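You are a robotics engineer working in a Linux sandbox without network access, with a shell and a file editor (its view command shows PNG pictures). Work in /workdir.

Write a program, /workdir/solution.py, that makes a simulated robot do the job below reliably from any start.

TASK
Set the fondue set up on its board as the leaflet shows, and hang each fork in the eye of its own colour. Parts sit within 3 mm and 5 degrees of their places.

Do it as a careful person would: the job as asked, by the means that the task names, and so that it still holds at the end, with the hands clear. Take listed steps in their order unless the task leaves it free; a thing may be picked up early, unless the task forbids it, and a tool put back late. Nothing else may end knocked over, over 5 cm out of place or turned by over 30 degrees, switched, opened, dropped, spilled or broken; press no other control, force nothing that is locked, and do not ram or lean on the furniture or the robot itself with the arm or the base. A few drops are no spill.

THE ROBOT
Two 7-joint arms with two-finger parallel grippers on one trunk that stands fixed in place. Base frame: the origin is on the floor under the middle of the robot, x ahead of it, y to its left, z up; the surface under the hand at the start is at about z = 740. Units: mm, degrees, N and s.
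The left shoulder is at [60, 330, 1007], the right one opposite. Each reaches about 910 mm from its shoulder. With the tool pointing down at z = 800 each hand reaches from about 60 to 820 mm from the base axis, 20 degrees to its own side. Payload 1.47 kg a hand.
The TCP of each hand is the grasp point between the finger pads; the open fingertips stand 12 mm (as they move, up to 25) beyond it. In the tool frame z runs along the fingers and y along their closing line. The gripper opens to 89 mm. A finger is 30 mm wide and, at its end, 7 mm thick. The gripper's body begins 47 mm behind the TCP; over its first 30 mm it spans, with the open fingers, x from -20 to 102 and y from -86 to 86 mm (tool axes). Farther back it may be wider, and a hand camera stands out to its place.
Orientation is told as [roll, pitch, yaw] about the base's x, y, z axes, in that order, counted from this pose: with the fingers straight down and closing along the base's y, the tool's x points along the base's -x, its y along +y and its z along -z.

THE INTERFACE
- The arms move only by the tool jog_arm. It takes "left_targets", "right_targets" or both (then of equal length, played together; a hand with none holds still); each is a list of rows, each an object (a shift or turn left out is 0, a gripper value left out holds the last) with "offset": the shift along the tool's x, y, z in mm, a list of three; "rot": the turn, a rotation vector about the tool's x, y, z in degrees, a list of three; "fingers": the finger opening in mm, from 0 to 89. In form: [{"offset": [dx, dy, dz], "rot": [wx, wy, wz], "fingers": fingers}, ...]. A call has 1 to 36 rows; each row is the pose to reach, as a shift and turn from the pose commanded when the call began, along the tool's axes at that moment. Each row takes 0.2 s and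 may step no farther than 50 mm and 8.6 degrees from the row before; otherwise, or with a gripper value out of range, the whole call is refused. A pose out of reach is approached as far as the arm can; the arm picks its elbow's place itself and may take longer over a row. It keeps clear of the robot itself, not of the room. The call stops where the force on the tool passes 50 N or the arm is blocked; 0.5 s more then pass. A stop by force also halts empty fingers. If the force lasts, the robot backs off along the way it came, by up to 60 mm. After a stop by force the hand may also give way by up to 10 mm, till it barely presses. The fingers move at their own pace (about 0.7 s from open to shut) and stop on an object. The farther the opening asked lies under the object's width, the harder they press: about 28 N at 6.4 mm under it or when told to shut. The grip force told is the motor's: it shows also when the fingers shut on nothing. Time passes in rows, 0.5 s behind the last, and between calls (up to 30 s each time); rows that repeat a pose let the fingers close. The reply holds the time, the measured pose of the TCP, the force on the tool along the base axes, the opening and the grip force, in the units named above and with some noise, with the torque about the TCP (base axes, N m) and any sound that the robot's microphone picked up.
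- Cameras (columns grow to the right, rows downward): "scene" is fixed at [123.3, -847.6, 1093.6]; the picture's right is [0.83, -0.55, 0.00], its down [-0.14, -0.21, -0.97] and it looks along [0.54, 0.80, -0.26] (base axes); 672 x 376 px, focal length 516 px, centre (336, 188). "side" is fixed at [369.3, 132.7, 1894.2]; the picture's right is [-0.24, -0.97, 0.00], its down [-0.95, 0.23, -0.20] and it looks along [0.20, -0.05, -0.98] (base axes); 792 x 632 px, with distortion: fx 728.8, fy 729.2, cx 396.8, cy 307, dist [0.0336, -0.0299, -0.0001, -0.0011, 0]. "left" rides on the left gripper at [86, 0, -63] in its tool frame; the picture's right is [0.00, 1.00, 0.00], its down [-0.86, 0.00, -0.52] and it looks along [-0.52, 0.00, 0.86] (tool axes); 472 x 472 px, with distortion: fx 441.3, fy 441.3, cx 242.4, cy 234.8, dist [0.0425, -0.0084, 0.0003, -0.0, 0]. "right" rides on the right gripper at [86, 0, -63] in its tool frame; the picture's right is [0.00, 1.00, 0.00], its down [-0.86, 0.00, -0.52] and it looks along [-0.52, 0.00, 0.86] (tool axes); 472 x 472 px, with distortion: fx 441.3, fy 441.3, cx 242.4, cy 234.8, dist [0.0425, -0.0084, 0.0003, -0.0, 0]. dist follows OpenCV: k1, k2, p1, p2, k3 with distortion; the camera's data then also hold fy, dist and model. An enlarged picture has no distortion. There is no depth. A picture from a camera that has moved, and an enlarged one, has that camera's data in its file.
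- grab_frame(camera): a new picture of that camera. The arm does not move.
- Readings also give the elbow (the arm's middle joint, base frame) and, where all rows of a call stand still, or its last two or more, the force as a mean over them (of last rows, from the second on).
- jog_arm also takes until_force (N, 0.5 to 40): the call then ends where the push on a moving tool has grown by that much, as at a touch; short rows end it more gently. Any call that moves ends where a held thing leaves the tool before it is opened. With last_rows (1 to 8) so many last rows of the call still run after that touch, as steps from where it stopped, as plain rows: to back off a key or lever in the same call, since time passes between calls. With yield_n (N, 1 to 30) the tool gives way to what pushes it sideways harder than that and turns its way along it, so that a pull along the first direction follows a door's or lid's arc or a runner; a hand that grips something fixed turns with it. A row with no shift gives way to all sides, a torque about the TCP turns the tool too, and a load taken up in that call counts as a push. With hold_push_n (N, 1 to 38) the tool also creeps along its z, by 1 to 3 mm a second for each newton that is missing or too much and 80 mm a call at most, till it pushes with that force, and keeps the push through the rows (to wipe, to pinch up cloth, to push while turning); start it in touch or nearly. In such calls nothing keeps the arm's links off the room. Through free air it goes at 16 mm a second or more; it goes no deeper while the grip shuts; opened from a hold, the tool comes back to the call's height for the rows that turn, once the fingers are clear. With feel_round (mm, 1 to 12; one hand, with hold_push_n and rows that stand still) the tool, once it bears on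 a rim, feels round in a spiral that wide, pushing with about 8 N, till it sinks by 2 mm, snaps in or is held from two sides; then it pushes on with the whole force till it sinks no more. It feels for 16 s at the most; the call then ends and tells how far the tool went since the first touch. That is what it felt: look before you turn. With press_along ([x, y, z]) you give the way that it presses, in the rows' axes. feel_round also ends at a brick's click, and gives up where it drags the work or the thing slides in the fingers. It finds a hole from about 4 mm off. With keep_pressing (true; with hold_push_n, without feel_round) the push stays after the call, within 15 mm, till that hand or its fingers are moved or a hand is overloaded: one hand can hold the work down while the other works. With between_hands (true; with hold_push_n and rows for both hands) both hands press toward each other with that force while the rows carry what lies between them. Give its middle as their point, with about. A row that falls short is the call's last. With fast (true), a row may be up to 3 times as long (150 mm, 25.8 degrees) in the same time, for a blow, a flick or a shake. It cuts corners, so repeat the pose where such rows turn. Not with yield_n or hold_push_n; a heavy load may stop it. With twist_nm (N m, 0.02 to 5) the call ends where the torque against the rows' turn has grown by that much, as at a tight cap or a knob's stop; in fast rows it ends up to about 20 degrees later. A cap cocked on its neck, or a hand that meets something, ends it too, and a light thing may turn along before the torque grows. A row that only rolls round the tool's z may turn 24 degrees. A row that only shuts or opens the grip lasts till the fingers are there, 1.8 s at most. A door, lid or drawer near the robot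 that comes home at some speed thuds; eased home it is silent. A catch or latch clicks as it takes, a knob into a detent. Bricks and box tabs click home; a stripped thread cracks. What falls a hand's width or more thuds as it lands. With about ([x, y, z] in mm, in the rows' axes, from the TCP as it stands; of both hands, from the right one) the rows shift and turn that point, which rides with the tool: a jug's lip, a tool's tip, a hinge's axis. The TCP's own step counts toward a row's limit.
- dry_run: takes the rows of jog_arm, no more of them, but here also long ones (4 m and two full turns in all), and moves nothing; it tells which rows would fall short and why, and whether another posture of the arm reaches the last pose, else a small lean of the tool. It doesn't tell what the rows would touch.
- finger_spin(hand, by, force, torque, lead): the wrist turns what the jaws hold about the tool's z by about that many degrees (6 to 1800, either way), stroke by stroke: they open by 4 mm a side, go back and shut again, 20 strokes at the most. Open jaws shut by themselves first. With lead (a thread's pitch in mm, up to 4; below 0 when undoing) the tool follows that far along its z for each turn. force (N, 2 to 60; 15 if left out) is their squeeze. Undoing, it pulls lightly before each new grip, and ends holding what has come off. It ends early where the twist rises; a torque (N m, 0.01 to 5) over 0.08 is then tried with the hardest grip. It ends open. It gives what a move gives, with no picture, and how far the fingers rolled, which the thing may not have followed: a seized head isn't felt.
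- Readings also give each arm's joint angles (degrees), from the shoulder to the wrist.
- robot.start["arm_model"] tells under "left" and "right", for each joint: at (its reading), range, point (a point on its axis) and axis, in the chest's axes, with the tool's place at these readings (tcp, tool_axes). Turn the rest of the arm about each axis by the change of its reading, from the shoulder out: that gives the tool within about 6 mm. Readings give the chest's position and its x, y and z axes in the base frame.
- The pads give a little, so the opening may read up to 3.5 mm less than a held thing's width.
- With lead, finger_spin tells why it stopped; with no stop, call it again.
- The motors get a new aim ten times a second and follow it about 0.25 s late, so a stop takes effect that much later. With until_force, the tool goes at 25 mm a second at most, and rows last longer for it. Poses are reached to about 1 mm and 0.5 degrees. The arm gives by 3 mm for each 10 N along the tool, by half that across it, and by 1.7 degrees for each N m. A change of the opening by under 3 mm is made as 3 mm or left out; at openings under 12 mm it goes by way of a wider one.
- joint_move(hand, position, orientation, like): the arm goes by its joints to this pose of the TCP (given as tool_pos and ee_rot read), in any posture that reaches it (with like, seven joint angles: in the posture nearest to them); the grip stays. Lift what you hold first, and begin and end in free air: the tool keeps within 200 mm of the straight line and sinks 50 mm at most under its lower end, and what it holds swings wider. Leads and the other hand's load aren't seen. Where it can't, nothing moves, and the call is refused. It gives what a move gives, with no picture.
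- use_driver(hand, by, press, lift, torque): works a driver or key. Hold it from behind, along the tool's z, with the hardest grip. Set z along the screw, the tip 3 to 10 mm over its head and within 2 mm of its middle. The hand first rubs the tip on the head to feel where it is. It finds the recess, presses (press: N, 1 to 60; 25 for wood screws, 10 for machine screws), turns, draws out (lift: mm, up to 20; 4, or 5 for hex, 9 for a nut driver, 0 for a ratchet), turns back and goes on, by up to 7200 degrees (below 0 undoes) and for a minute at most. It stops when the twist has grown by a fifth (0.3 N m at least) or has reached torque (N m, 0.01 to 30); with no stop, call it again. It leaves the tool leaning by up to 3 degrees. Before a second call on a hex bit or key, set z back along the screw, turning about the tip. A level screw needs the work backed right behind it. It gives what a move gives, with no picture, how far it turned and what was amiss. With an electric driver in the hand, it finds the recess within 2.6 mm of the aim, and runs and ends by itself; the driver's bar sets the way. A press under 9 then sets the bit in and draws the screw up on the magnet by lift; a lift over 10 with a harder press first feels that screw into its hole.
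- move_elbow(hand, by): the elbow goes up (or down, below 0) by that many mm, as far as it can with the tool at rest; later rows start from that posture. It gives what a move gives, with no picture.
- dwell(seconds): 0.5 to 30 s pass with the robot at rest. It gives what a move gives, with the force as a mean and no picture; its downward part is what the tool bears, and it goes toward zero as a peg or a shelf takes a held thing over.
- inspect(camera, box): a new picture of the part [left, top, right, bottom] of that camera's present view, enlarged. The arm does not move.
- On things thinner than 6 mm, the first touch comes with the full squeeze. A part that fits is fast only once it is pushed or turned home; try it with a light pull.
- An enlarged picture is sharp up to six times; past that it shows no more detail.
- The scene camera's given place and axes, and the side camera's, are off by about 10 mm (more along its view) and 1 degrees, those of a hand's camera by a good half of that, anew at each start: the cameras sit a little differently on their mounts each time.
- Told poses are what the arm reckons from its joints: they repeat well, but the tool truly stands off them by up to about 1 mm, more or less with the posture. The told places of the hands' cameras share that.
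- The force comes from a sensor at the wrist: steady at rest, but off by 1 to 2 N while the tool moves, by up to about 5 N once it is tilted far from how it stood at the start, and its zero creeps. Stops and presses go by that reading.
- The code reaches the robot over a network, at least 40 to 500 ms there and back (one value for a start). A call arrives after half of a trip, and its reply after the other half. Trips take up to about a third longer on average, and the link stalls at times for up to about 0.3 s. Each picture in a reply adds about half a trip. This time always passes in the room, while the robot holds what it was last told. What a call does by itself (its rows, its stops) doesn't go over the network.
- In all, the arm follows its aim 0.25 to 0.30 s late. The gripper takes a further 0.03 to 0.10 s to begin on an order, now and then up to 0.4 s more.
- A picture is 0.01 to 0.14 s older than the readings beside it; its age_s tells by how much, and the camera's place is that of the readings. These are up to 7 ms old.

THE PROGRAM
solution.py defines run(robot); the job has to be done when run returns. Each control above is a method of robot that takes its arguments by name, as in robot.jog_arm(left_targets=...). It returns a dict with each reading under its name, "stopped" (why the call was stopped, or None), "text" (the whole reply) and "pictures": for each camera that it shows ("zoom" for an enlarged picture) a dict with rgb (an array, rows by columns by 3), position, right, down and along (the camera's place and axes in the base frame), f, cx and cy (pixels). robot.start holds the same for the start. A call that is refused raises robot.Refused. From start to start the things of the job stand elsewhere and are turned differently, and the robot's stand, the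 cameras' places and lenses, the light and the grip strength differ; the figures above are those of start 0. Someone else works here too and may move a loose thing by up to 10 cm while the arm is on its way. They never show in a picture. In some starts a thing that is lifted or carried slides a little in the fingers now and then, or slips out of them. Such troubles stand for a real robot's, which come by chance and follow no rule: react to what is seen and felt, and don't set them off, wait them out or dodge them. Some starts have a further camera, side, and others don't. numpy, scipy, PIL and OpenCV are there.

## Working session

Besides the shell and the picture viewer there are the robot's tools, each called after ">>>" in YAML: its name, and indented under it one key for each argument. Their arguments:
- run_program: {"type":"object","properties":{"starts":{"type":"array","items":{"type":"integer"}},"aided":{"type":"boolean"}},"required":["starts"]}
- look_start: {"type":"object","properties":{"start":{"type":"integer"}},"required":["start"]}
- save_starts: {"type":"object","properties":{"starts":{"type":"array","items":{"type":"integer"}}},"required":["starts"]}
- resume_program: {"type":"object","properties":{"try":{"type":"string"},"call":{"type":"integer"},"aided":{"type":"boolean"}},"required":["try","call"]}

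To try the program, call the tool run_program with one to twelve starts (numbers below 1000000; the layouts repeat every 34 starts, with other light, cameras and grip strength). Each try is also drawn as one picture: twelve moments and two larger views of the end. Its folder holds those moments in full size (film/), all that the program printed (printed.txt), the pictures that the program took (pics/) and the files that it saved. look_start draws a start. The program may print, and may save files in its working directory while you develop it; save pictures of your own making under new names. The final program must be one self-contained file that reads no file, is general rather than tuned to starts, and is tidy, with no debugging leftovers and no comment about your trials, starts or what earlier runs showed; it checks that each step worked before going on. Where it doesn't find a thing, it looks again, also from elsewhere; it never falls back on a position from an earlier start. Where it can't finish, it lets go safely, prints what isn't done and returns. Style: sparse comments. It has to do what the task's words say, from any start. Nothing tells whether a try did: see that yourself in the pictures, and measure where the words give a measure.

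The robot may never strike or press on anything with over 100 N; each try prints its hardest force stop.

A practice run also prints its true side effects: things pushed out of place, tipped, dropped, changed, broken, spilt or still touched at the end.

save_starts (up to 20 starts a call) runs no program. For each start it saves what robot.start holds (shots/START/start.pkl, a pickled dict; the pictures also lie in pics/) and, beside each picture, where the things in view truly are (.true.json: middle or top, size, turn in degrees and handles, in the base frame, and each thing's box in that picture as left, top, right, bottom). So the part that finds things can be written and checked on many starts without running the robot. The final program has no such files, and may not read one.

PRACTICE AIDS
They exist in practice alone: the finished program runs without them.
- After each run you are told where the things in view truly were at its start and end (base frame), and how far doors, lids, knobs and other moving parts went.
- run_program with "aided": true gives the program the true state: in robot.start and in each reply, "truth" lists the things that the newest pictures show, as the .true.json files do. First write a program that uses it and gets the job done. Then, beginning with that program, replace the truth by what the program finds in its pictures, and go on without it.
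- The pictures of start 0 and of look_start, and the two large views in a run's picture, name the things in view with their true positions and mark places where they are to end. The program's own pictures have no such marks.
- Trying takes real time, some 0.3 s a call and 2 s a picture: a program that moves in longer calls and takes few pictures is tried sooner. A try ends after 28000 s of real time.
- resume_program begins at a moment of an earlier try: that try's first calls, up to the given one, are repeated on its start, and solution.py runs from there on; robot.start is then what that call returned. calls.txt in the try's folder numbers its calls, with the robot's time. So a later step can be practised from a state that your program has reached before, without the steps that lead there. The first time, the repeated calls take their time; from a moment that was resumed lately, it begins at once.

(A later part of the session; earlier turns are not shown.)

```bash
cd /workdir && cat src/c_vision.py
```

```text
# ---------------------------------------------------------------- vision

CAMERA = shift(86, 0, -63) @ turn("y", -31.11) @ turn("z", 90)
UNSEEN = 0.3  # the score of an edge point that a picture does not show


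def ramp(values, zero, one):
    return np.clip((values - zero) / (one - zero), 0, 1)


def sample(image, pixels, mode=cv2.INTER_LINEAR):
    flat = np.float32(pixels).reshape(-1, 2)
    padded = np.resize(flat, (-(-len(flat) // 512) * 512 or 512, 2)).reshape(-1, 512, 2)
    values = cv2.remap(image, padded, None, mode, borderMode=cv2.BORDER_REPLICATE)
    return values.reshape(-1, *image.shape[2:])[:len(flat)].reshape(*pixels.shape[:-1], *image.shape[2:])


def circle(radius, z, count, x=0.0, y=0.0):
    angles = 2 * np.pi * (np.arange(count) + 0.5) / count
    return np.c_[x + radius * np.cos(angles), y + radius * np.sin(angles), np.full(count, z)]


def segment(a, b, count):
    return np.array(a) + np.subtract(b, a) * ((np.arange(count) + 0.5) / count)[:, None]


@dataclass
class Shape:
    """What a thing looks like, in its own frame."""

    rims: list = field(default_factory=list)  # (radius, z, x, y) of circles about z
    lines: list = field(default_factory=list)  # (from, to)
    tubes: list = field(default_factory=list)  # (inner, outer, low, high, x, y) of solids that hide things
    walls: list = field(default_factory=list)  # (radius, low, high, x, y) of round walls seen in profile
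    paint: list = field(default_factory=list)  # (colour, points); the first patch is centred, and leads a search
    reach: float = 0.0  # how far out the features lie that show its turn; 0 if it is round
    period: float = 360.0
    contrast: float = 1.0  # the share of its edges that can be expected to show

    @cached_property
    def bare(self):
        """The same without the table round it."""
        return replace(self, paint=[patch for patch in self.paint if patch[0] != "table"])

    def joined(self, other, pose):
        """The edges of this shape with those of another that stands upright at the pose."""
        def at(middle):
            return apply(pose, [(*(middle or (0, 0)), 0)])[0, :2]

        up = pose[2, 3]
        return Shape(
            self.rims + [(radius, z + up, *at(middle)) for radius, z, *middle in other.rims],
            self.lines + [apply(pose, line) for line in other.lines],
            self.tubes + [(a, b, low + up, high + up, *at(middle)) for a, b, low, high, *middle in other.tubes],
            self.walls + [(radius, low + up, high + up, *at(middle)) for radius, low, high, *middle in other.walls],
            reach=self.reach)

    def hides(self, points, eye):
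        hidden = np.zeros(len(points), bool)
        rays = eye - points
        rise = np.where(np.abs(rays[:, 2]) < 1e-6, 1e-6, rays[:, 2])
        for inner, outer, low, high, *middle in self.tubes:
            ends = np.clip((np.array([[low + 0.3], [high - 0.3]]) - points[:, 2]) / rise, 0, 1)
            near, far = ends.min(0), ends.max(0)
            start, step = points[:, :2] - (middle or (0, 0)), rays[:, :2]
            closest = np.clip(-(start * step).sum(1) / ((step ** 2).sum(1) + 1e-9), near, far)
            radii = [length(start + step * share[:, None]) for share in (closest, near, far)]
            hidden |= (far > near) & (radii[0] < outer - 0.15) & (np.maximum(radii[1], radii[2]) > inner + 0.15)
        return hidden

    def outline(self, eye, spacing):
        """Points on the edges that are seen from the eye, and the edges' directions there."""
        lines, points, tangents = list(self.lines), [], []
        for radius, z, *middle in self.rims:
            count = int(np.clip(2 * np.pi * radius / spacing, 12, 120))
            points.append(circle(radius, z, count, *middle))
            tangents.append(np.cross((0, 0, 1), circle(1, 0, count)))
        for radius, low, high, *middle in self.walls:
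            towards = eye[:2] - (middle or (0, 0))
            if length(towards) > radius * 1.2:
                for side in (1, -1):
                    angle = np.arctan2(towards[1], towards[0]) + side * np.arccos(radius / length(towards))
                    x, y = np.add(middle or (0, 0), (radius * np.cos(angle), radius * np.sin(angle)))
                    lines.append(((x, y, low), (x, y, high)))
        for a, b in lines:
            way = np.subtract(b, a)
            seen = length(np.cross(way, unit(eye - a)))
            points.append(segment(a, b, int(np.clip(seen / spacing, 1, 30))))
            tangents.append(np.tile(unit(way), (len(points[-1]), 1)))
        points, tangents = np.vstack(points), np.vstack(tangents)
        visible = ~self.hides(points, eye)
        return points[visible], tangents[visible]


class View:
    """One picture of a hand's camera."""

    def __init__(self, picture, hand):
        axes = Rotation.from_matrix(np.transpose([picture[key] for key in ("right", "down", "along")]))
        self.hand, self.gap = hand, hand.gap
        self.tool = frame(hand.pose[:3, 3], axes.as_matrix() @ CAMERA[:3, :3].T)
        self.focus, self.centre = picture["f"], np.float32([picture["cx"], picture["cy"]]) - 0.5
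        self.distortion = picture.get("dist", (0, 0))[:2]
        self.rgb = np.float32(picture["rgb"]) / 255
        self.size = np.float32(self.rgb.shape[1::-1])
        self.lab = cv2.GaussianBlur(cv2.cvtColor(self.rgb, cv2.COLOR_RGB2Lab), (0, 0), 0.8)
        self.maps = {}

    @property
    def camera(self):
        return self.tool @ CAMERA @ self.hand.mount

    def pixels(self, points):
        """Pixels of points in the camera's frame."""
        flat = points[..., :2] / np.maximum(points[..., 2:], 1)
        square = np.minimum(flat[..., :1] ** 2 + flat[..., 1:] ** 2, 1)
        return flat * (self.focus * (1 + square * (self.distortion[0] + self.distortion[1] * square))) + self.centre

    def project(self, points):
        return self.pixels(apply(inverse(self.camera), points))

    def ground(self, pixels, z):
        rays = np.c_[(pixels - self.centre) / self.focus, np.ones(len(pixels))] @ self.camera[:3, :3].T
        return self.camera[:3, 3] + rays * (z - self.camera[2, 3]) / np.minimum(rays[:, 2:], -0.4)

    @property
    def middle(self):
        """The spot of the table in the middle of the picture."""
        return frame(self.ground(self.size[None] / 2, TABLE)[0])

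    def grain(self, pose):
        """Millimetres to a pixel at this pose."""
        return length(pose[:3, 3] - self.camera[:3, 3]) / self.focus

    @property
    def finger_depth(self):
        key = self.hand.mount.tobytes()
        if key not in self.maps:
            self.maps[key] = self.cast_fingers(CAMERA @ self.hand.mount)
        return self.maps[key]

    def cast_fingers(self, mount):
        grid = np.stack(np.meshgrid(*[np.arange(0, n, 2.0) for n in self.size]), -1)
        rays = np.dstack([(grid - self.centre) / self.focus, np.ones(grid.shape[:2])]) @ mount[:3, :3].T
        tip, half, depth = fingertip(self.gap), self.gap / 2, np.full(grid.shape[:2], 1e4, np.float32)
        for side, (thick, end) in itertools.product((1, -1), ((9, tip + 1), (15, tip - 12), (30, tip - 36))):
            corners = np.array([(-16, side * (half - 0.3), -50), (16.5, side * (half + thick), end)])
            hits = (corners[:, None, None] - mount[:3, 3]) / (rays + 1e-9)
            enter, leave = hits.min(0).max(-1), hits.max(0).min(-1)
            depth = np.where((enter < leave) & (enter < depth), np.float32(enter), depth)
        return cv2.erode(depth, np.ones((3, 3)))

    def shows(self, points, pixels):
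        inside = (np.minimum(pixels, self.size - 1 - pixels).min(-1) > 3) & (points[..., 2] > 20)
        return inside & (points[..., 2] < sample(self.finger_depth, pixels / 2, cv2.INTER_NEAREST) + 1)

    @cached_property
    def colours(self):
        rgb = cv2.GaussianBlur(self.rgb, (0, 0), 1) * self.hand.balance
        hue, purity, value = cv2.split(cv2.cvtColor(rgb, cv2.COLOR_RGB2HSV))
        value = value / np.percentile(value[:len(value) * 3 // 5], 60)

        def tint(middle, width, least, most=1.0):
            near = ramp(np.abs(wrap(hue - middle)), 1.4 * width, 0.8 * width) * ramp(value, 0.15, 0.3)
            return near * ramp(purity, least - 0.12, least + 0.05) * ramp(purity, most + 0.13, most)

        maps = {"red": tint(3, 12, 0.52), "yellow": tint(54, 10, 0.68), "green": tint(118, 24, 0.45),
                "blue": tint(216, 24, 0.3), "purple": tint(290, 35, 0.28), "wood": tint(28, 20, 0.33),
                "pale": tint(52, 15, 0.26, 0.55) * ramp(value, 0.5, 0.8), "table": tint(102, 32, 0.16, 0.4),
                "paper": ramp(purity, 0.3, 0.18) * ramp(value, 0.7, 0.95), "dark": ramp(value, 0.62, 0.42),
                "white": ramp(purity, 0.23, 0.16) * ramp(value, 0.85, 1.15)}
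        maps["paper"] *= 1 - maps["table"]
        return {name: np.uint8(255 * values) for name, values in maps.items()}

    def edge_field(self, blur):
        """Edge directions as doubled angles, weighed by contrast."""
        if blur not in self.maps:
            if blur:
                self.maps[blur] = cv2.GaussianBlur(self.edge_field(0), (0, 0), blur) * float(np.hypot(1, blur / 1.8))
            else:
                gx, gy = (cv2.Sobel(self.lab, -1, i, 1 - i, scale=1 / 8) for i in (1, 0))
                power = (gx * gx + gy * gy).sum(-1, keepdims=True) + 2.0 ** 2
                self.maps[0] = np.dstack([(gx * gx - gy * gy).sum(-1), 2 * (gx * gy).sum(-1)]) / power
        return self.maps[blur]

    def facing(self, shape, pose, spacing):
        """The shape's edge points that face this camera, in the shape's frame."""
        return shape.outline((inverse(pose) @ self.camera)[:3, 3], spacing * self.grain(pose))

    def outline(self, shape, pose, others=(), spacing=4.0):
        """The shape's edge points that this picture shows."""
        eye = self.camera[None, :3, 3]
        points, tangents = self.facing(shape, pose, spacing)
        seen = apply(inverse(self.camera) @ pose, points)
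        keep = self.shows(seen, self.pixels(seen))
        for other, place in others:
            keep &= ~other.hides(apply(inverse(place) @ pose, points), apply(inverse(place), eye)[0])
        return points[keep], tangents[keep], keep.sum() / max(len(keep), 1)

    def normals(self, relative, points, tangents):
        seen = apply(relative, points)
        pixels = self.pixels(seen)
        along = unit(self.pixels(seen + 0.2 * tangents @ np.swapaxes(relative[..., :3, :3], -1, -2)) - pixels)
        return seen, pixels, along[..., ::-1] * np.float32((-1, 1))

    def edge_score(self, poses, points, tangents, step=0.0):
        """For each pose: how well the points lie on edges of their own direction, within about the step."""
        if not len(points):
            return np.zeros(len(poses))
        seen, pixels, normal = self.normals(np.float32(inverse(self.camera) @ poses), points, tangents)
        values = sample(self.edge_field(round(0.5 * step / self.grain(poses[len(poses) // 2]))), pixels)
        x, y = normal[..., 0], normal[..., 1]
        agree = np.minimum(values[..., 0] * (x * x - y * y) + values[..., 1] * 2 * x * y, 1)
        return np.where(self.shows(seen, pixels), agree, UNSEEN).mean(-1)

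    def evidence(self, shape, pose, others=(), step=0.25, par=UNSEEN):
        """How many edge points bear out the pose, less those that gainsay it; what it hides counts nothing."""
        points, tangents, _ = self.outline(shape, pose, others)
        return len(points) * (self.edge_score(pose[None], points, tangents, step)[0] - par)

    def paint_scores(self, poses, paint):
        """For each pose and patch of paint: how many of its points have the colour, and how many are shown."""
        relative, hits, counts = np.float32(inverse(self.camera) @ poses), [], []
        for colour, points in paint:
            seen = np.float32(apply(relative, points))
            pixels = self.pixels(seen)
            shown = self.shows(seen, pixels)
            values = sample(self.colours[colour.split()[-1]], pixels) / np.float32(255)
            hits.append(((1 - values if colour.startswith("not") else values) * shown).mean(-1))
            counts.append(shown.mean(-1))
        return np.array(hits), np.array(counts)

    def edge_points(self, relative, points, tangents, window):
        """Where the nearest strong edges cross the points' normals: pixels, normals and weights."""
        _, pixels, normal = self.normals(relative, points, tangents)
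        steps = np.arange(-window - 1, window + 1.01, 0.5)
        profiles = sample(self.lab, pixels[:, None] + normal[:, None] * steps[:, None], cv2.INTER_CUBIC)
        slope, steps = length(profiles[:, 2:] - profiles[:, :-2]), steps[2:-2]
        before, here, after = slope[:, :-2], slope[:, 1:-1], slope[:, 2:]
        merit = np.sqrt(here) * ((here >= after) & (here > before)) * np.exp(-(steps / window) ** 2 * 1.5)
        pick = np.arange(len(points)), merit.argmax(1)
        bend = np.minimum(before[pick] - 2 * here[pick] + after[pick], -1e-6)
        moves = steps[pick[1]] + np.clip(0.25 * (before[pick] - after[pick]) / bend, -0.5, 0.5)
        return pixels + normal * moves[:, None], normal, (merit[pick] > 0) * ramp(here[pick], 1, 6)


def paint_score(views, poses, shape):
    hits, counts = np.sum([view.paint_scores(poses, shape.paint) for view in views], 0)
    return (hits / np.maximum(counts, 0.6)).mean(0)


def adjust(views, shape, arrange, spread, others=(), windows=(4, 2.5, 1.5)):
    """Fits numbers to the edges. arrange(numbers) gives the shape's pose and a correction of the camera."""
    numbers, spread = np.zeros(len(spread)), np.maximum(spread, 1e-4)
    for window in windows:
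        pose, correction = arrange(numbers)
        matches = []
        for view in views:
            points, tangents, _ = view.outline(shape, pose, others)
            if len(points):
                relative = inverse(view.camera @ correction) @ pose
                matches.append((view, points, *view.edge_points(relative, points, tangents, window)))
        if not matches:
            break

        def misses(trial):
            pose, correction = arrange(trial)
            return np.concatenate([((view.pixels(apply(inverse(view.camera @ correction) @ pose, points)) - goal)
                                    * normal).sum(1) for view, points, goal, normal, _ in matches])

        weights = np.concatenate([match[-1] for match in matches])
        for _ in range(4):
            miss = misses(numbers)
            slopes = np.transpose([misses(numbers + 0.01 * axis) - miss for axis in np.eye(len(spread))]) / 0.01
            trust = 0.2 * weights / (1 + (miss / (0.3 * window)) ** 2)
            normal_matrix = slopes.T @ (slopes * trust[:, None]) + np.diag(spread ** -2.0)
            numbers = numbers - np.linalg.solve(normal_matrix, slopes.T @ (trust * miss) + numbers / spread ** 2)
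    return numbers


@dataclass
class Sighting:
    pose: np.ndarray
    edges: float
    paint: float
    share: float

    @property
    def quality(self):
        return (self.edges + self.paint) / 2 * min(1, 0.4 + self.share)


def swings(pivot, pose, sixes):
    """The pose moved by each of the sixes, in the pivot's frame."""
    return pivot @ nudge(sixes) @ inverse(pivot) @ pose


def refine(views, shape, pose, spread, pivot, others=()):
    six = adjust(views, shape, lambda six: (swings(pivot, pose, six), np.eye(4)), spread, others)
    return swings(pivot, pose, six)


def judge(view, shape, pose, others=()):
    points, tangents, share = view.outline(shape, pose, others)
    edges = view.edge_score(pose[None], points, tangents)[0] / shape.contrast
    if not shape.paint:
        return Sighting(pose, edges, 1.0, share)
    hits, counts = view.paint_scores(pose[None], shape.paint)
    return Sighting(pose, edges, hits.sum() / max(counts.sum(), 0.5), share)


def track(view, shape, pose, span, spread, pivot=None, others=(), lever=None):
    """The best pose within the span of the given one, fitted as freely as the spread allows."""
    pivot = shift(*pose[:3, 3]) if pivot is None else pivot
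    span = np.array(span, float)
    scale = np.r_[1, 1, 1, np.full(3, np.radians(1) * (lever or shape.reach or 1))]
    step = max(1.2 * view.grain(pose), (np.prod((2 * span * scale)[span > 0]) / 2500) ** (1 / max(1, (span > 0).sum())))
    while span.any():
        points, tangents, _ = view.outline(shape, pose, others)
        thin = max(1, len(points) // 90)
        counts = np.ceil(span * scale / step).astype(int)
        sixes = np.array(list(itertools.product(*[np.linspace(-s, s, 2 * n + 1) for s, n in zip(span, counts)])))
        poses = swings(pivot, pose, sixes)
        scores = view.edge_score(poses, points[::thin], tangents[::thin], step)
        if shape.paint:
            scores = scores + 0.5 * paint_score([view], poses, shape)
        pose = poses[(scores - 0.03 * length(sixes / np.maximum(span, 1e-6))).argmax()]
        span, step = (span > 0) * 1.5 * step / scale * (step > 2.5 * view.grain(pose)), step / 3
    return judge(view, shape, refine([view], shape, pose, spread, pivot, others), others)


def level(shape, distance, angle, rise=0.0):
    return np.array([distance, distance, rise, 0, 0, angle if shape.reach else 0])


def search(view, shape, rest, count, taken=()):
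    """Sightings of the shape anywhere outside the taken prisms; rest is how it would lie at x = y = 0."""
    height = apply(rest, shape.paint[0][1])[:, 2].mean()
    corners = view.ground(np.array([(0, 0), (0, 1), (1, 0), (1, 1)]) * view.size, height)[:, :2]
    low, high = corners.min(0), corners.max(0)
    step = max(2.0, np.sqrt(np.prod(high - low)) / 170)
    grid = np.stack(np.meshgrid(*[np.arange(a, b, step) for a, b in zip(low, high)]), -1).reshape(-1, 2)
    grid = grid[room_gaps(np.c_[grid, np.full(len(grid), rest[2, 3] + 5)], 0, taken) > 3]
    places = np.tile(np.eye(4), (len(grid), 1, 1))
    places[:, :2, 3] = grid
    places = places[view.paint_scores(places @ rest, shape.paint[:1])[0][0] > 0.3]
    if not len(places):
        return []
    places = places[::len(places) // 6000 + 1]
    turns = np.array([turn("z", yaw) @ rest for yaw in np.arange(0, shape.period if shape.reach else 1, 12)])
    poses = (places[:, None] @ turns).reshape(-1, 4, 4)
    scores = np.concatenate([paint_score([view], poses[i:i + 8000], shape) for i in range(0, len(poses), 8000)])
    best = np.argsort(-scores)[:4000]
    points, tangents = shape.outline(apply(inverse(rest), [(0, 0, TABLE + 2000)])[0], 3.0)
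    thin = max(1, len(points) // 60)
    poses = poses[best]
    scores = scores[best] + 0.7 * view.edge_score(poses, points[::thin], tangents[::thin], step)
    sightings = []
    while len(sightings) < count and scores.max() > 0.5:
        pose = poses[scores.argmax()]
        sightings.append(track(view, shape, pose, level(shape, 6, 8), level(shape, 5, 5)))
        alike = np.abs(poses[:, :3, :3] - pose[:3, :3]).max((1, 2)) < 0.7
        scores[(length(poses[:, :2, 3] - pose[:2, 3]) < 18) & alike] = 0
    return sightings


def locate(views, shape, pose, centre, rise, others):
    """Fits a pose to views from several sides, free in all ways; rise is how far up the first view's ray it may be."""
    random, pivot = np.random.default_rng(0), shift(z=centre)
    ray = (views[0].camera - pose @ pivot)[:3, 3]
    poses = np.tile(pose, (9000, 1, 1))
    poses[:, :3, 3] += np.outer(rise * (random.exponential(size=len(poses)) - 0.3), ray / ray[2])
    for step, swing in ((7, 24), (5, 12), (3, 6), (1.5, 3)):
        sixes = random.normal(size=(len(poses), 6)) * np.repeat((step, swing), 3) * random.random((len(poses), 1))
        poses = poses @ pivot @ nudge(sixes) @ inverse(pivot)
        scores = 0.7 * paint_score(views, poses, shape) - np.maximum(0, TABLE + 3 - (poses @ pivot)[:, 2, 3]) / 20
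        for view in views:
            points, tangents = view.facing(shape, pose, 5)
            thin = max(1, len(points) // 45)
            scores += view.edge_score(poses, points[::thin], tangents[::thin], step) / len(views)
        poses = np.repeat(poses[np.argsort(-scores)[:20]], 150, 0)
        pose = poses[0]
    return refine(views, shape, pose, (3, 3, 3, 3, 3, 3), pose @ pivot, others)


def agreement(views, shape, pose, others=()):
    """How well all the pictures together bear out the shape at this pose."""
    outlines = [(view, *view.outline(shape, pose, others)) for view in views]
    shown = [(view.edge_score(pose[None], points, tangents, 3)[0], len(points), share)
             for view, points, tangents, share in outlines if share > 0.3]
    if not shown:
        return Sighting(pose, 0.0, 0.0, 0.0)
    edges, weights, shares = np.transpose(shown)
    paint = paint_score(views, pose[None], shape)[0]
    return Sighting(pose, np.average(edges, weights=weights) / shape.contrast, paint, shares.sum())


def best_painted(views, shape, poses):
    scores = np.concatenate([paint_score(views, poses[i:i + 8000], shape) for i in range(0, len(poses), 8000)])
    return poses[scores.argmax()], scores.max()


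def viewpoint(target, attitude, distance):
    """The pose of a tool with this attitude that has the target in plain view of its camera."""
    return frame(target, attitude[:3, :3]) @ frame(-apply(CAMERA, [(0, -0.1 * distance, distance)])[0])


def white_balance(view):
    """Gains that give the table, which fills most of the view, its usual green."""
    middle = np.median(view.rgb[:280].reshape(-1, 3), 0)
    return np.float32(np.clip(np.array([0.86, 1, 0.72]) * middle[1] / middle, 0.8, 1.25))


def calibrate(views, shape, poses, guess):
    """The correction of the camera's mount and the shape's pose that agree with all views; also the misfit."""
    spread = np.array([8, 8, 8, 0.8, 0.8, 0.8, 20, 20, 3])
    points = [view.outline(shape, pose, spacing=12)[0] for view, pose in zip(views, poses)]
    goals = [view.project(apply(pose, own)) for view, pose, own in zip(views, poses, points)]

    def arrange(numbers):
        return guess @ standing(numbers[6], numbers[7], 0, numbers[8]), nudge(numbers[:6])

    def misses(numbers):
        pose, correction = arrange(numbers)
        return np.concatenate([view.pixels(apply(inverse(view.camera @ correction) @ pose, own)) - goal
                               for view, own, goal in zip(views, points, goals)]).ravel()

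    rough = least_squares(lambda x: np.r_[0.1 * misses(x), x / spread], np.zeros(9), diff_step=1e-3).x
    fine = adjust(views, shape, lambda x: arrange(rough + x), spread, windows=(4, 3, 2, 1.5, 1.5))
    return (*arrange(rough + fine), np.sqrt(np.mean(misses(rough) ** 2)))
```

```bash
cd /workdir && cat src/d_shapes.py
```

```text
# ---------------------------------------------------------------- the set

def spot(angle, radius, x=0.0):
    return x + radius * np.cos(np.radians(angle)), radius * np.sin(np.radians(angle))


def discs(z, *radii, count=8, at=(0, 0)):
    return np.vstack([circle(radius, z, count, *at) for radius in radii])


def polygon(corners):
    return list(zip(corners, np.roll(corners, 1, 0)))


# The board's frame lies on the table under the fork tree; x points away from the stove, y to the back.
STOVE_X = -162.0
BOARD_TOP = 20.0
SOCKETS = [spot(angle, 62, STOVE_X) for angle in (90, 210, 330)]
EYES = {colour: spot(60 * i, 36) for i, colour in enumerate(("red", "yellow", "green", "blue", "white", "purple"))}
EYE_TOP = 145.0
LUGS = [spot(angle, 62) for angle in (90, 210, 330)]
RACK = 21.0  # the height of the forks' axes as they are laid out

BOARD = Shape(
    rims=[(34.3, 25, STOVE_X, 0), (30, 26, STOVE_X, 0)]
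    + [(radius, 38, *at) for at in SOCKETS for radius in (11, 7.3)]
    + [(radius, EYE_TOP, *at) for at in EYES.values() for radius in (11.1, 5.2)],
    lines=polygon([(55, 85, 19), (55, -85, 19), (-255, -85, 19), (-255, 85, 19)]),
    tubes=[(0, 11, 20, 38, *at) for at in SOCKETS] + [(0, 11, 131, EYE_TOP, *at) for at in EYES.values()]
    + [(0, 26, 133, 143), (0, 6, 20, 133)],
    paint=[("dark", discs(EYE_TOP, 6, count=5))]
    + [(colour, discs(EYE_TOP, 8, count=5, at=at)) for colour, at in EYES.items()],
    reach=60)
BOARD_EDGES = replace(BOARD, paint=[])
BOWL = Shape(
    rims=[(29, 26), (26, 26), (29, 1)], tubes=[(25, 29, 0, 26), (0, 29, 0, 3)], walls=[(29, 1, 25)],
    paint=[("not table", discs(24, 6, 24)), ("wood", discs(24, 8, 20)), ("table", discs(8, 38, count=12))])
TIN = Shape(
    rims=[(23.5, 32), (20.4, 32), (23.5, 1)], tubes=[(0, 23.5, 0, 32)], walls=[(23.5, 1, 31)],
    paint=[("not table", discs(31, 6, 18)), ("blue", discs(28, 4, 12)), ("table", discs(10, 34, count=12))])
COVER = Shape(
    rims=[(28, 14), (13.7, 14), (29, 0.2)], tubes=[(13, 28.6, 0, 14)], walls=[(29, 1, 13)],
    paint=[("not table", discs(14, 17, 26)), ("wood", discs(14, 16.5, 26)), ("not wood", discs(7, 4)),
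           ("table", discs(5, 37, count=12))])
SNUFFER = Shape(
    rims=[(18.2, 9), (18.9, 6), (6.1, 24), (7.9, 22), (12, 1.4)], walls=[(7.9, 10, 22), (12, 1.5, 5.5)],
    tubes=[(0, 18.7, 5.8, 8.8), (0, 7.8, 8, 22.3), (0, 11.9, 1.3, 6.5)],
    paint=[("dark", discs(20, 2, 6)), ("not table", discs(8, 14)), ("table", discs(3, 27, count=12))])
LEG = Shape(
    rims=[(2.5, 80), (4, 78.3), (4, 70), (5.8, 70), (5.9, 1.2)], tubes=[(0, 5.8, 0, 70), (0, 3.9, 70, 78.3)],
    walls=[(5.9, 3, 69), (4, 71, 78)], paint=[("dark", np.vstack([discs(z, 4.7) for z in (15, 40, 66)]))])
LEG_LYING = replace(LEG, reach=60, paint=[
    ("dark", segment((0, 0, 30), (0, 0, 40), 3)), ("dark", segment((0, 0, 0), (0, 0, 68), 8)),
    ("not dark", np.vstack([segment((0, y, -10), (0, y, 80), 5) for y in (14, -14)] + [(0, 0, -9), (0, 0, 86)]))])
PIN = Shape(rims=[(2.5, 80)], walls=[(4, 71, 78)])
LEG_IN_BLOCK = Shape(
    rims=[(4, 78.3), (5.8, 70), (6.1, 20)], tubes=LEG.tubes, walls=[(5.9, 22, 69)],
    paint=[("dark", discs(45, 3)), ("dark", discs(27, 3)), ("not dark", discs(80, 1, count=4)),
           ("not dark", discs(45, 13, count=12)), ("pale", discs(21, 15, count=12))])
RING = Shape(
    rims=[(54, 8), (54, 0), (43.9, 8), (40.5, 4), (40.5, 0)]
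    + [(radius, z, *at) for at in LUGS for radius in (11.5, 4.9) for z in (0, 8)],
    tubes=[(44, 53.8, 0, 8.4), (40.7, 53.8, -0.4, 4.2)] + [(5.1, 11.3, -0.4, 8.4, *at) for at in LUGS],
    paint=[("dark", discs(8, 48, count=16)), ("dark", np.vstack([discs(8, 8, count=5, at=at) for at in LUGS])),
           ("not dark", discs(6, 30, 64, count=12))],
    reach=62, period=120)
SLAT = Shape(paint=[(colour, np.vstack([segment((-34, y, 0), (34, y, 0), 8) for y in (side, -side)]))
                    for colour, side in (("pale", 13), ("not pale", 23))])
POT = Shape(
    rims=[(66.1, 66), (62.3, 68.5), (60, 19)], tubes=[(0, 59.3, 21, 66), (0, 65, 62, 66)]
    + [(0, 9.4 + (x - 70) / 28, 49, 67, x, 0) for x in range(70, 120, 6)],
    lines=[((70, side * 9.5, 58), (124, side * 11.5, 58)) for side in (1, -1)],
    paint=[("not table", discs(66, 25, 56)), ("table", discs(40, 88, count=12)),
           ("red", np.vstack([segment((75, y, 62), (120, y, 62), 5) for y in (5, -5)]))],
    reach=100)
GUARD = Shape(
    rims=[(68.1, 11.2), (39.5, 26), (36, 26)], tubes=[(36.3, 39.3, 10, 26), (36.3, 67.8, 10, 12)],
    paint=[("not table", discs(12, 46, 62)), ("table", discs(2, 78, count=12)), ("not wood", discs(12, 54))])


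def octagon(width, z):
    return circle(width / 2 / np.cos(np.pi / 8), z, 8)


# A fork's frame lies in the middle of its handle; z points to the handle's end, the tines stand apart along y.
FORK_END = Shape(lines=polygon(octagon(11, 35)) + polygon(octagon(13, 34)))
FORK_BODY = Shape(
    lines=polygon(octagon(13, -34)) + list(zip(octagon(13, 34), octagon(13, -34)))
    + [((0, side * 3.3, -129), (0, side * 3, -150)) for side in (1, -1)],
    tubes=[(0, 6.6, -34, 34.3), (0, 7.4, 33.4, 35)], walls=[(1.8, -124, -35)])


def fork_shape(colour):
    return Shape(
        lines=FORK_END.lines + FORK_BODY.lines, tubes=FORK_BODY.tubes[:1], walls=FORK_BODY.walls,
        paint=[(colour, segment((0, 0, -7), (0, 0, 7), 3)), (colour, segment((0, 0, -34), (0, 0, 34), 6)),
               (f"not {colour}", np.vstack([segment((0, y, -36), (0, y, 36), 4) for y in (14, -14)]))],
        reach=70)


# The rack under one fork, as (ends, radius, height): its plate, the bar under the handle, the comb.
RACK_PARTS = [([(0, 0, 10), (0, 0, -90)], 22, 6), ([(0, 8, 1), (0, -8, 1)], 16, 14.5), ([(0, 16, -93), (0, -16, -93)], 6, 23)]
SHAFT = Shape(walls=[(1.8, -110, -37)])
TABLE_EDGE = Shape(paint=[(colour, segment((x, -500, 0), (x, 500, 0), 30))
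                          for colour, x in (("table", 8), ("table", 25), ("not table", -8), ("not table", -25))])
LEAFLET_LEAN = np.tan(np.radians(30))
LEAFLET = Shape(paint=[
    ("table", segment((-14, -200, 0), (-14, 200, 0), 16)),
    ("paper", segment((5, -205, 7), (5, 205, 7), 16)),
    ("paper", np.vstack([segment((0, y, 0), (100 * LEAFLET_LEAN, y, 100), 5) for y in (204, -204)])),
    ("table", np.vstack([segment((-10, y, 0), (30, y, 0), 4) for y in (235, -235)]))])
```

```bash
cd /workdir && cat src/e_things.py
```

```text
# ---------------------------------------------------------------- grips and things

LYING = turn("y", -90)


@dataclass(eq=False)
class Grip:
    cost: float
    pose: np.ndarray  # of the tool, in the thing's frame
    width: float  # between the pads
    opening: float  # that clears the thing

    def clears(self, pose):
        """Whether the fingers are above the table when the thing has this pose."""
        tips = [(x, 0, fingertip(self.width)) for x in (15, -15)]
        return apply(pose @ self.pose, tips)[:, 2].min() > TABLE + 0.6


def pinch(bearing, tilt, low, top, width):
    """The tool's pose across a part's z axis; the pads bear on it between the heights low and top."""
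    angle = np.radians(tilt)
    back = np.clip(0.4 * (top - low) / np.tan(max(angle, 0.01)), 7, 15 * np.cos(angle))
    return turn("z", bearing) @ shift(-back, 0, low) @ pointing(0, tilt) @ shift(15, 0, -fingertip(width))


def round_grips(low, top, width, opening, tilts):
    return [Grip(0.35 * tilt, pinch(bearing, tilt, low, top, width), width, opening)
            for bearing in range(-180, 180, 15) for tilt in tilts]


def ring_grips():
    depths = [(0, -9, 0), (4, -9, 12), (9, -9, 24), (8, 0.8, 0)]
    return [Grip(cost, turn("z", lug + angle) @ shift(46.2) @ pinch(bearing, tilt, low, 7, 15), 14.5, 27)
            for lug in (90, 210, 330) for angle in (45, 60, 75) for bearing in (90, -90) for cost, low, tilt in depths]


def pot_grips():
    rim = shift(63.5, 0, 68) @ turn("y", 10)
    return [Grip(0.45 * abs(tilt - 12) + 0.03 * abs(angle - 180) + 8 * (-100 < wrap(angle) * np.sign(bearing) < 0),
                 turn("z", angle) @ rim @ pinch(bearing, tilt, -24 - tilt / 5, 0, 6), 7.5, 26)
            for angle in range(45, 316, 15) for bearing in (90, -90) for tilt in (0, 15, 30)]


def end_grips(height, width, opening, depths, tilts):
    """Grips on a rod that lies with its x axis up; the camera looks along it, past its upper end."""
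    return [Grip(abs(tilt - tilts[0]) + 2 * (depths[0] - depth),
                 shift(-depth, 0, height) @ pointing(180, tilt) @ shift(-15, 0, -fingertip(width)), width, opening)
            for tilt in tilts for depth in depths]


def cross_grips(heights, width, opening, depths):
    """Grips from above on a lying rod."""
    return [Grip(0.3 * tilt + 3 * i + 2 * (depths[0] - depth),
                 shift(z=height) @ inverse(LYING) @ pinch(bearing, tilt, -depth, 6, width), width, opening)
            for i, height in enumerate(heights) for depth in depths for bearing in (0, 180) for tilt in (0, 15, 30, 45)]


def lengthwise_grips():
    """Grips on the two ends of a lying leg, for when it has rolled against something or out of easy reach."""
    rises = [(tilt, back, back * np.tan(np.radians(tilt))) for tilt in (0, 8, 14, 20, 28, 38, 50, 58)
             for back in range(0, 28, 3) if back < 30 * np.cos(np.radians(tilt)) - 1]
    return [Grip(6 + 0.1 * tilt + 0.6 * rise ** 2 + 0.3 * abs(back - 15) * (tilt < 10) + 8 * (back == 0),
                 shift(z=40) @ inverse(LYING) @ turn("z", side) @ shift(-back, 0, -5) @ pointing(0, tilt)
                 @ shift(15, 0, -fingertip(80)), 80, 89)
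            for side in (90, -90) for tilt, back, rise in rises if rise < 6.2]


def waist_grips(height, width):
    """Grips on a round part that lies over; they close on its level diameter, about which it is then righted."""
    return [Grip(0.4 * abs(aside) + 1.5 * (8 - depth),
                 shift(z=height) @ pointing(bearing, tilt) @ shift(aside, 0, depth - fingertip(width)), width, width + 16)
            for bearing in (0, 180) for tilt in range(-180, 180, 10) for depth in (8, 4) for aside in (0, 9, -9)]


def rests(shape, height=0.0, pose=np.eye(4)):
    """(pose at x = y = 0, looks) on the table and on the board."""
    return [(shift(z=TABLE + height) @ pose, shape), (shift(z=TABLE + BOARD_TOP + height) @ pose, shape.bare)]


def tipped_rests(shape, colour, radius, centre, heights):
    """The rests of a round part that lies over, from its centre's height at each lean. Its sides mirror the table."""
    found = []
    for lean, height in heights.items():
        pose = turn("y", -lean) @ shift(z=-centre)
        inner, outer = (apply(inverse(pose), discs(0, r, count=12)) for r in (0.5 * radius, 1.3 * radius + 8))
        paint = [("not table", inner), (colour, inner), ("table", outer)]
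        found += rests(replace(shape, paint=paint, reach=radius * (lean < 180), contrast=0.72), height, pose)
    return found


@dataclass
class Rod:
    """What more there is to a long thing, which is stood up in the hand if it lies."""

    tail: Shape  # tells one end from the other
    end_grips: list


@dataclass(eq=False)
class Kind:
    shape: Shape
    radius: float
    extent: tuple  # along its z axis
    centre: float  # the height on its axis about which it is sought
    engage: float  # how deep it goes into its place
    grips: list  # while it stands
    rests: list  # the ways in which it may lie; the first is how it is laid out
    lying_grips: list = ()  # families of grips in which it can be moved while it lies over
    weight: float = 0.5
    period: float = 0.0  # the turn that brings it into the same place again; 0 if any will do
    sure: float = 0.67  # edges that agree as well as this are its own
    rod: Rod = None

    @property
    def hangs(self):
        return self.extent[0] < 0

    @property
    def sweep(self):
        return 126 if self.shape is POT else self.radius

    def depth(self, pose):
        """How far it reaches below its origin."""
        return self.radius * np.sin(np.radians(lean_of(pose))) - min(np.multiply(self.extent, pose[2, 2]))

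    def unrolled(self, pose):
        """The pose in the turn about its own axis that the grips reckon with, if that turn does not show."""
        if self.period or lean_of(pose) < 8:
            return pose
        return unrolled(pose) if lean_of(pose) < 172 else pose @ turn("z", yaw_of(pose))

    def middle(self, pose):
        return apply(pose, [(30 * (self.shape is POT), 0, self.centre)])[0]

    def viewpoint(self, pose, tool):
        view = viewpoint(self.middle(pose), tool, 200 + self.sweep * 0.8)
        return at_height(view, max(view[2, 3], TABLE + 170, tool[2, 3] + 60))

    def axis(self, pose, count):
        return apply(pose, np.outer(np.linspace(*self.extent, count), (0, 0, 1)))

    def prisms(self, pose, lower=0.0):
        a, b = self.axis(pose, 2)
        top = max(a[2], b[2]) + self.radius * np.sin(np.radians(lean_of(pose))) - lower
        prisms = [rod(a, b, self.radius, top)]
        if self.shape is POT:
            prisms.append(rod(*apply(pose, [(75, 0, 58), (115, 0, 58)]), 12, top + lower))
        return prisms


@dataclass(eq=False)
class Thing:
    name: str
    kind: Kind
    place: np.ndarray  # in the board's frame
    pose: np.ndarray = None  # while it is loose and in sight
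    looks: Shape = None  # as it lies there
    sits: np.ndarray = None  # in the board's frame, once it is in place
    holder: list = field(default_factory=list)
    misses: list = field(default_factory=list)  # (hand, grip) of the tries that did not get hold of it
    placings: int = 0


def fondue_set(board):
    """The things in the leaflet's order; of like things, the far ones come first."""
    def far_first(at):
        return -apply(board, [(*at, 0)])[0, :2] @ (1, 0.5)

    def stove(z, yaw=0):
        return standing(STOVE_X, 0, z, yaw)

    def fork(shape):
        ends = end_grips(29.5, 12.5, 22, (10.8, 8, 5.3, 4), (60, 64, 56, 68, 52))
        grips = [replace(grip, pose=turn("z", yaw) @ grip.pose) for yaw in range(0, 360, 15) for grip in ends[::4]]
        return Kind(shape, 6.5, (-150, 35), 0, 115, grips, rests(shape, RACK, LYING)[:1] + rests(shape, 6.5, LYING),
                    [cross_grips((-15, 5, 22), 12.5, 22, (8, 5.3, 4))], sure=0.6, rod=Rod(SHAFT, ends))

    bowl = Kind(BOWL, 29, (0, 26), 18, 6, round_grips(9, 25, 57.5, 74, (0, 12, 24, 36)),
                rests(BOWL) + tipped_rests(BOWL, "wood", 29, 18, {90: 29, 180: 8}), [waist_grips(13, 57.5)])
    tin = Kind(TIN, 23.5, (0, 32), 22, 23, round_grips(24.5, 31.5, 46.5, 62, (0, 10, 20, 30)),
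               rests(TIN) + tipped_rests(TIN, "not wood", 23.5, 22, {90: 23.5, 180: 10}), [waist_grips(16, 46.5)])
    cover = Kind(COVER, 29, (0, 14), 10, 10, round_grips(2.5, 13, 57.5, 74, (0, 12, 24, 33)),
                 rests(COVER) + tipped_rests(COVER, "wood", 29, 10, {90: 29, 180: 4}), [waist_grips(5.5, 57.5)])
    snuffer = Kind(SNUFFER, 19, (0, 24), 11, 6, round_grips(12, 23, 15.5, 32, (0, 12, 24, 36, 46)),
                   rests(SNUFFER) + tipped_rests(SNUFFER, "not wood", 19, 11, {129: 13.1, 180: 13}),
                   [waist_grips(7.5, 37.5)])
    leg = Kind(LEG, 6, (0, 80), 35, 18, round_grips(46, 70, 11.5, 28, (12, 24, 36, 48, 57)),
               rests(LEG_IN_BLOCK, 5)[:1] + rests(LEG_LYING, 6, LYING @ shift(z=-35)) + rests(LEG),
               [cross_grips((35, 20, 55), 11.5, 28, (4.8, 3.5)), lengthwise_grips()],
               sure=0.48, rod=Rod(PIN, end_grips(62, 11.5, 28, (4.8, 3.5), (52, 48, 56, 60, 44))))
    ring = Kind(RING, 74, (0, 8), 6, 10, ring_grips(), rests(RING, 12)[:1] + rests(RING), weight=1, period=120,
                sure=0.58)
    pot = Kind(POT, 66, (0, 69), 48, 10, pot_grips(), rests(POT), weight=4.5, period=360)
    guard = Kind(GUARD, 68, (0, 26), 18, 10, round_grips(13.5, 25, 78.5, 89, (0, 10, 20, 30)), rests(GUARD), weight=1)
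    forks = {colour: fork(fork_shape(colour)) for colour in EYES}
    return [Thing("burner bowl", bowl, stove(20)), Thing("fuel tin", tin, stove(24)),
            Thing("burner cover", cover, stove(46)), Thing("snuffer", snuffer, stove(54)),
            *[Thing(f"leg {i + 1}", leg, shift(*at, 20)) for i, at in enumerate(sorted(SOCKETS, key=far_first))],
            Thing("stove ring", ring, stove(90)), Thing("pot", pot, stove(90, -90)),
            Thing("splash guard", guard, stove(149)),
            *[Thing(f"{colour} fork", forks[colour], shift(*EYES[colour], EYE_TOP + 35))
              for colour in sorted(EYES, key=lambda colour: far_first(EYES[colour]))]]
```

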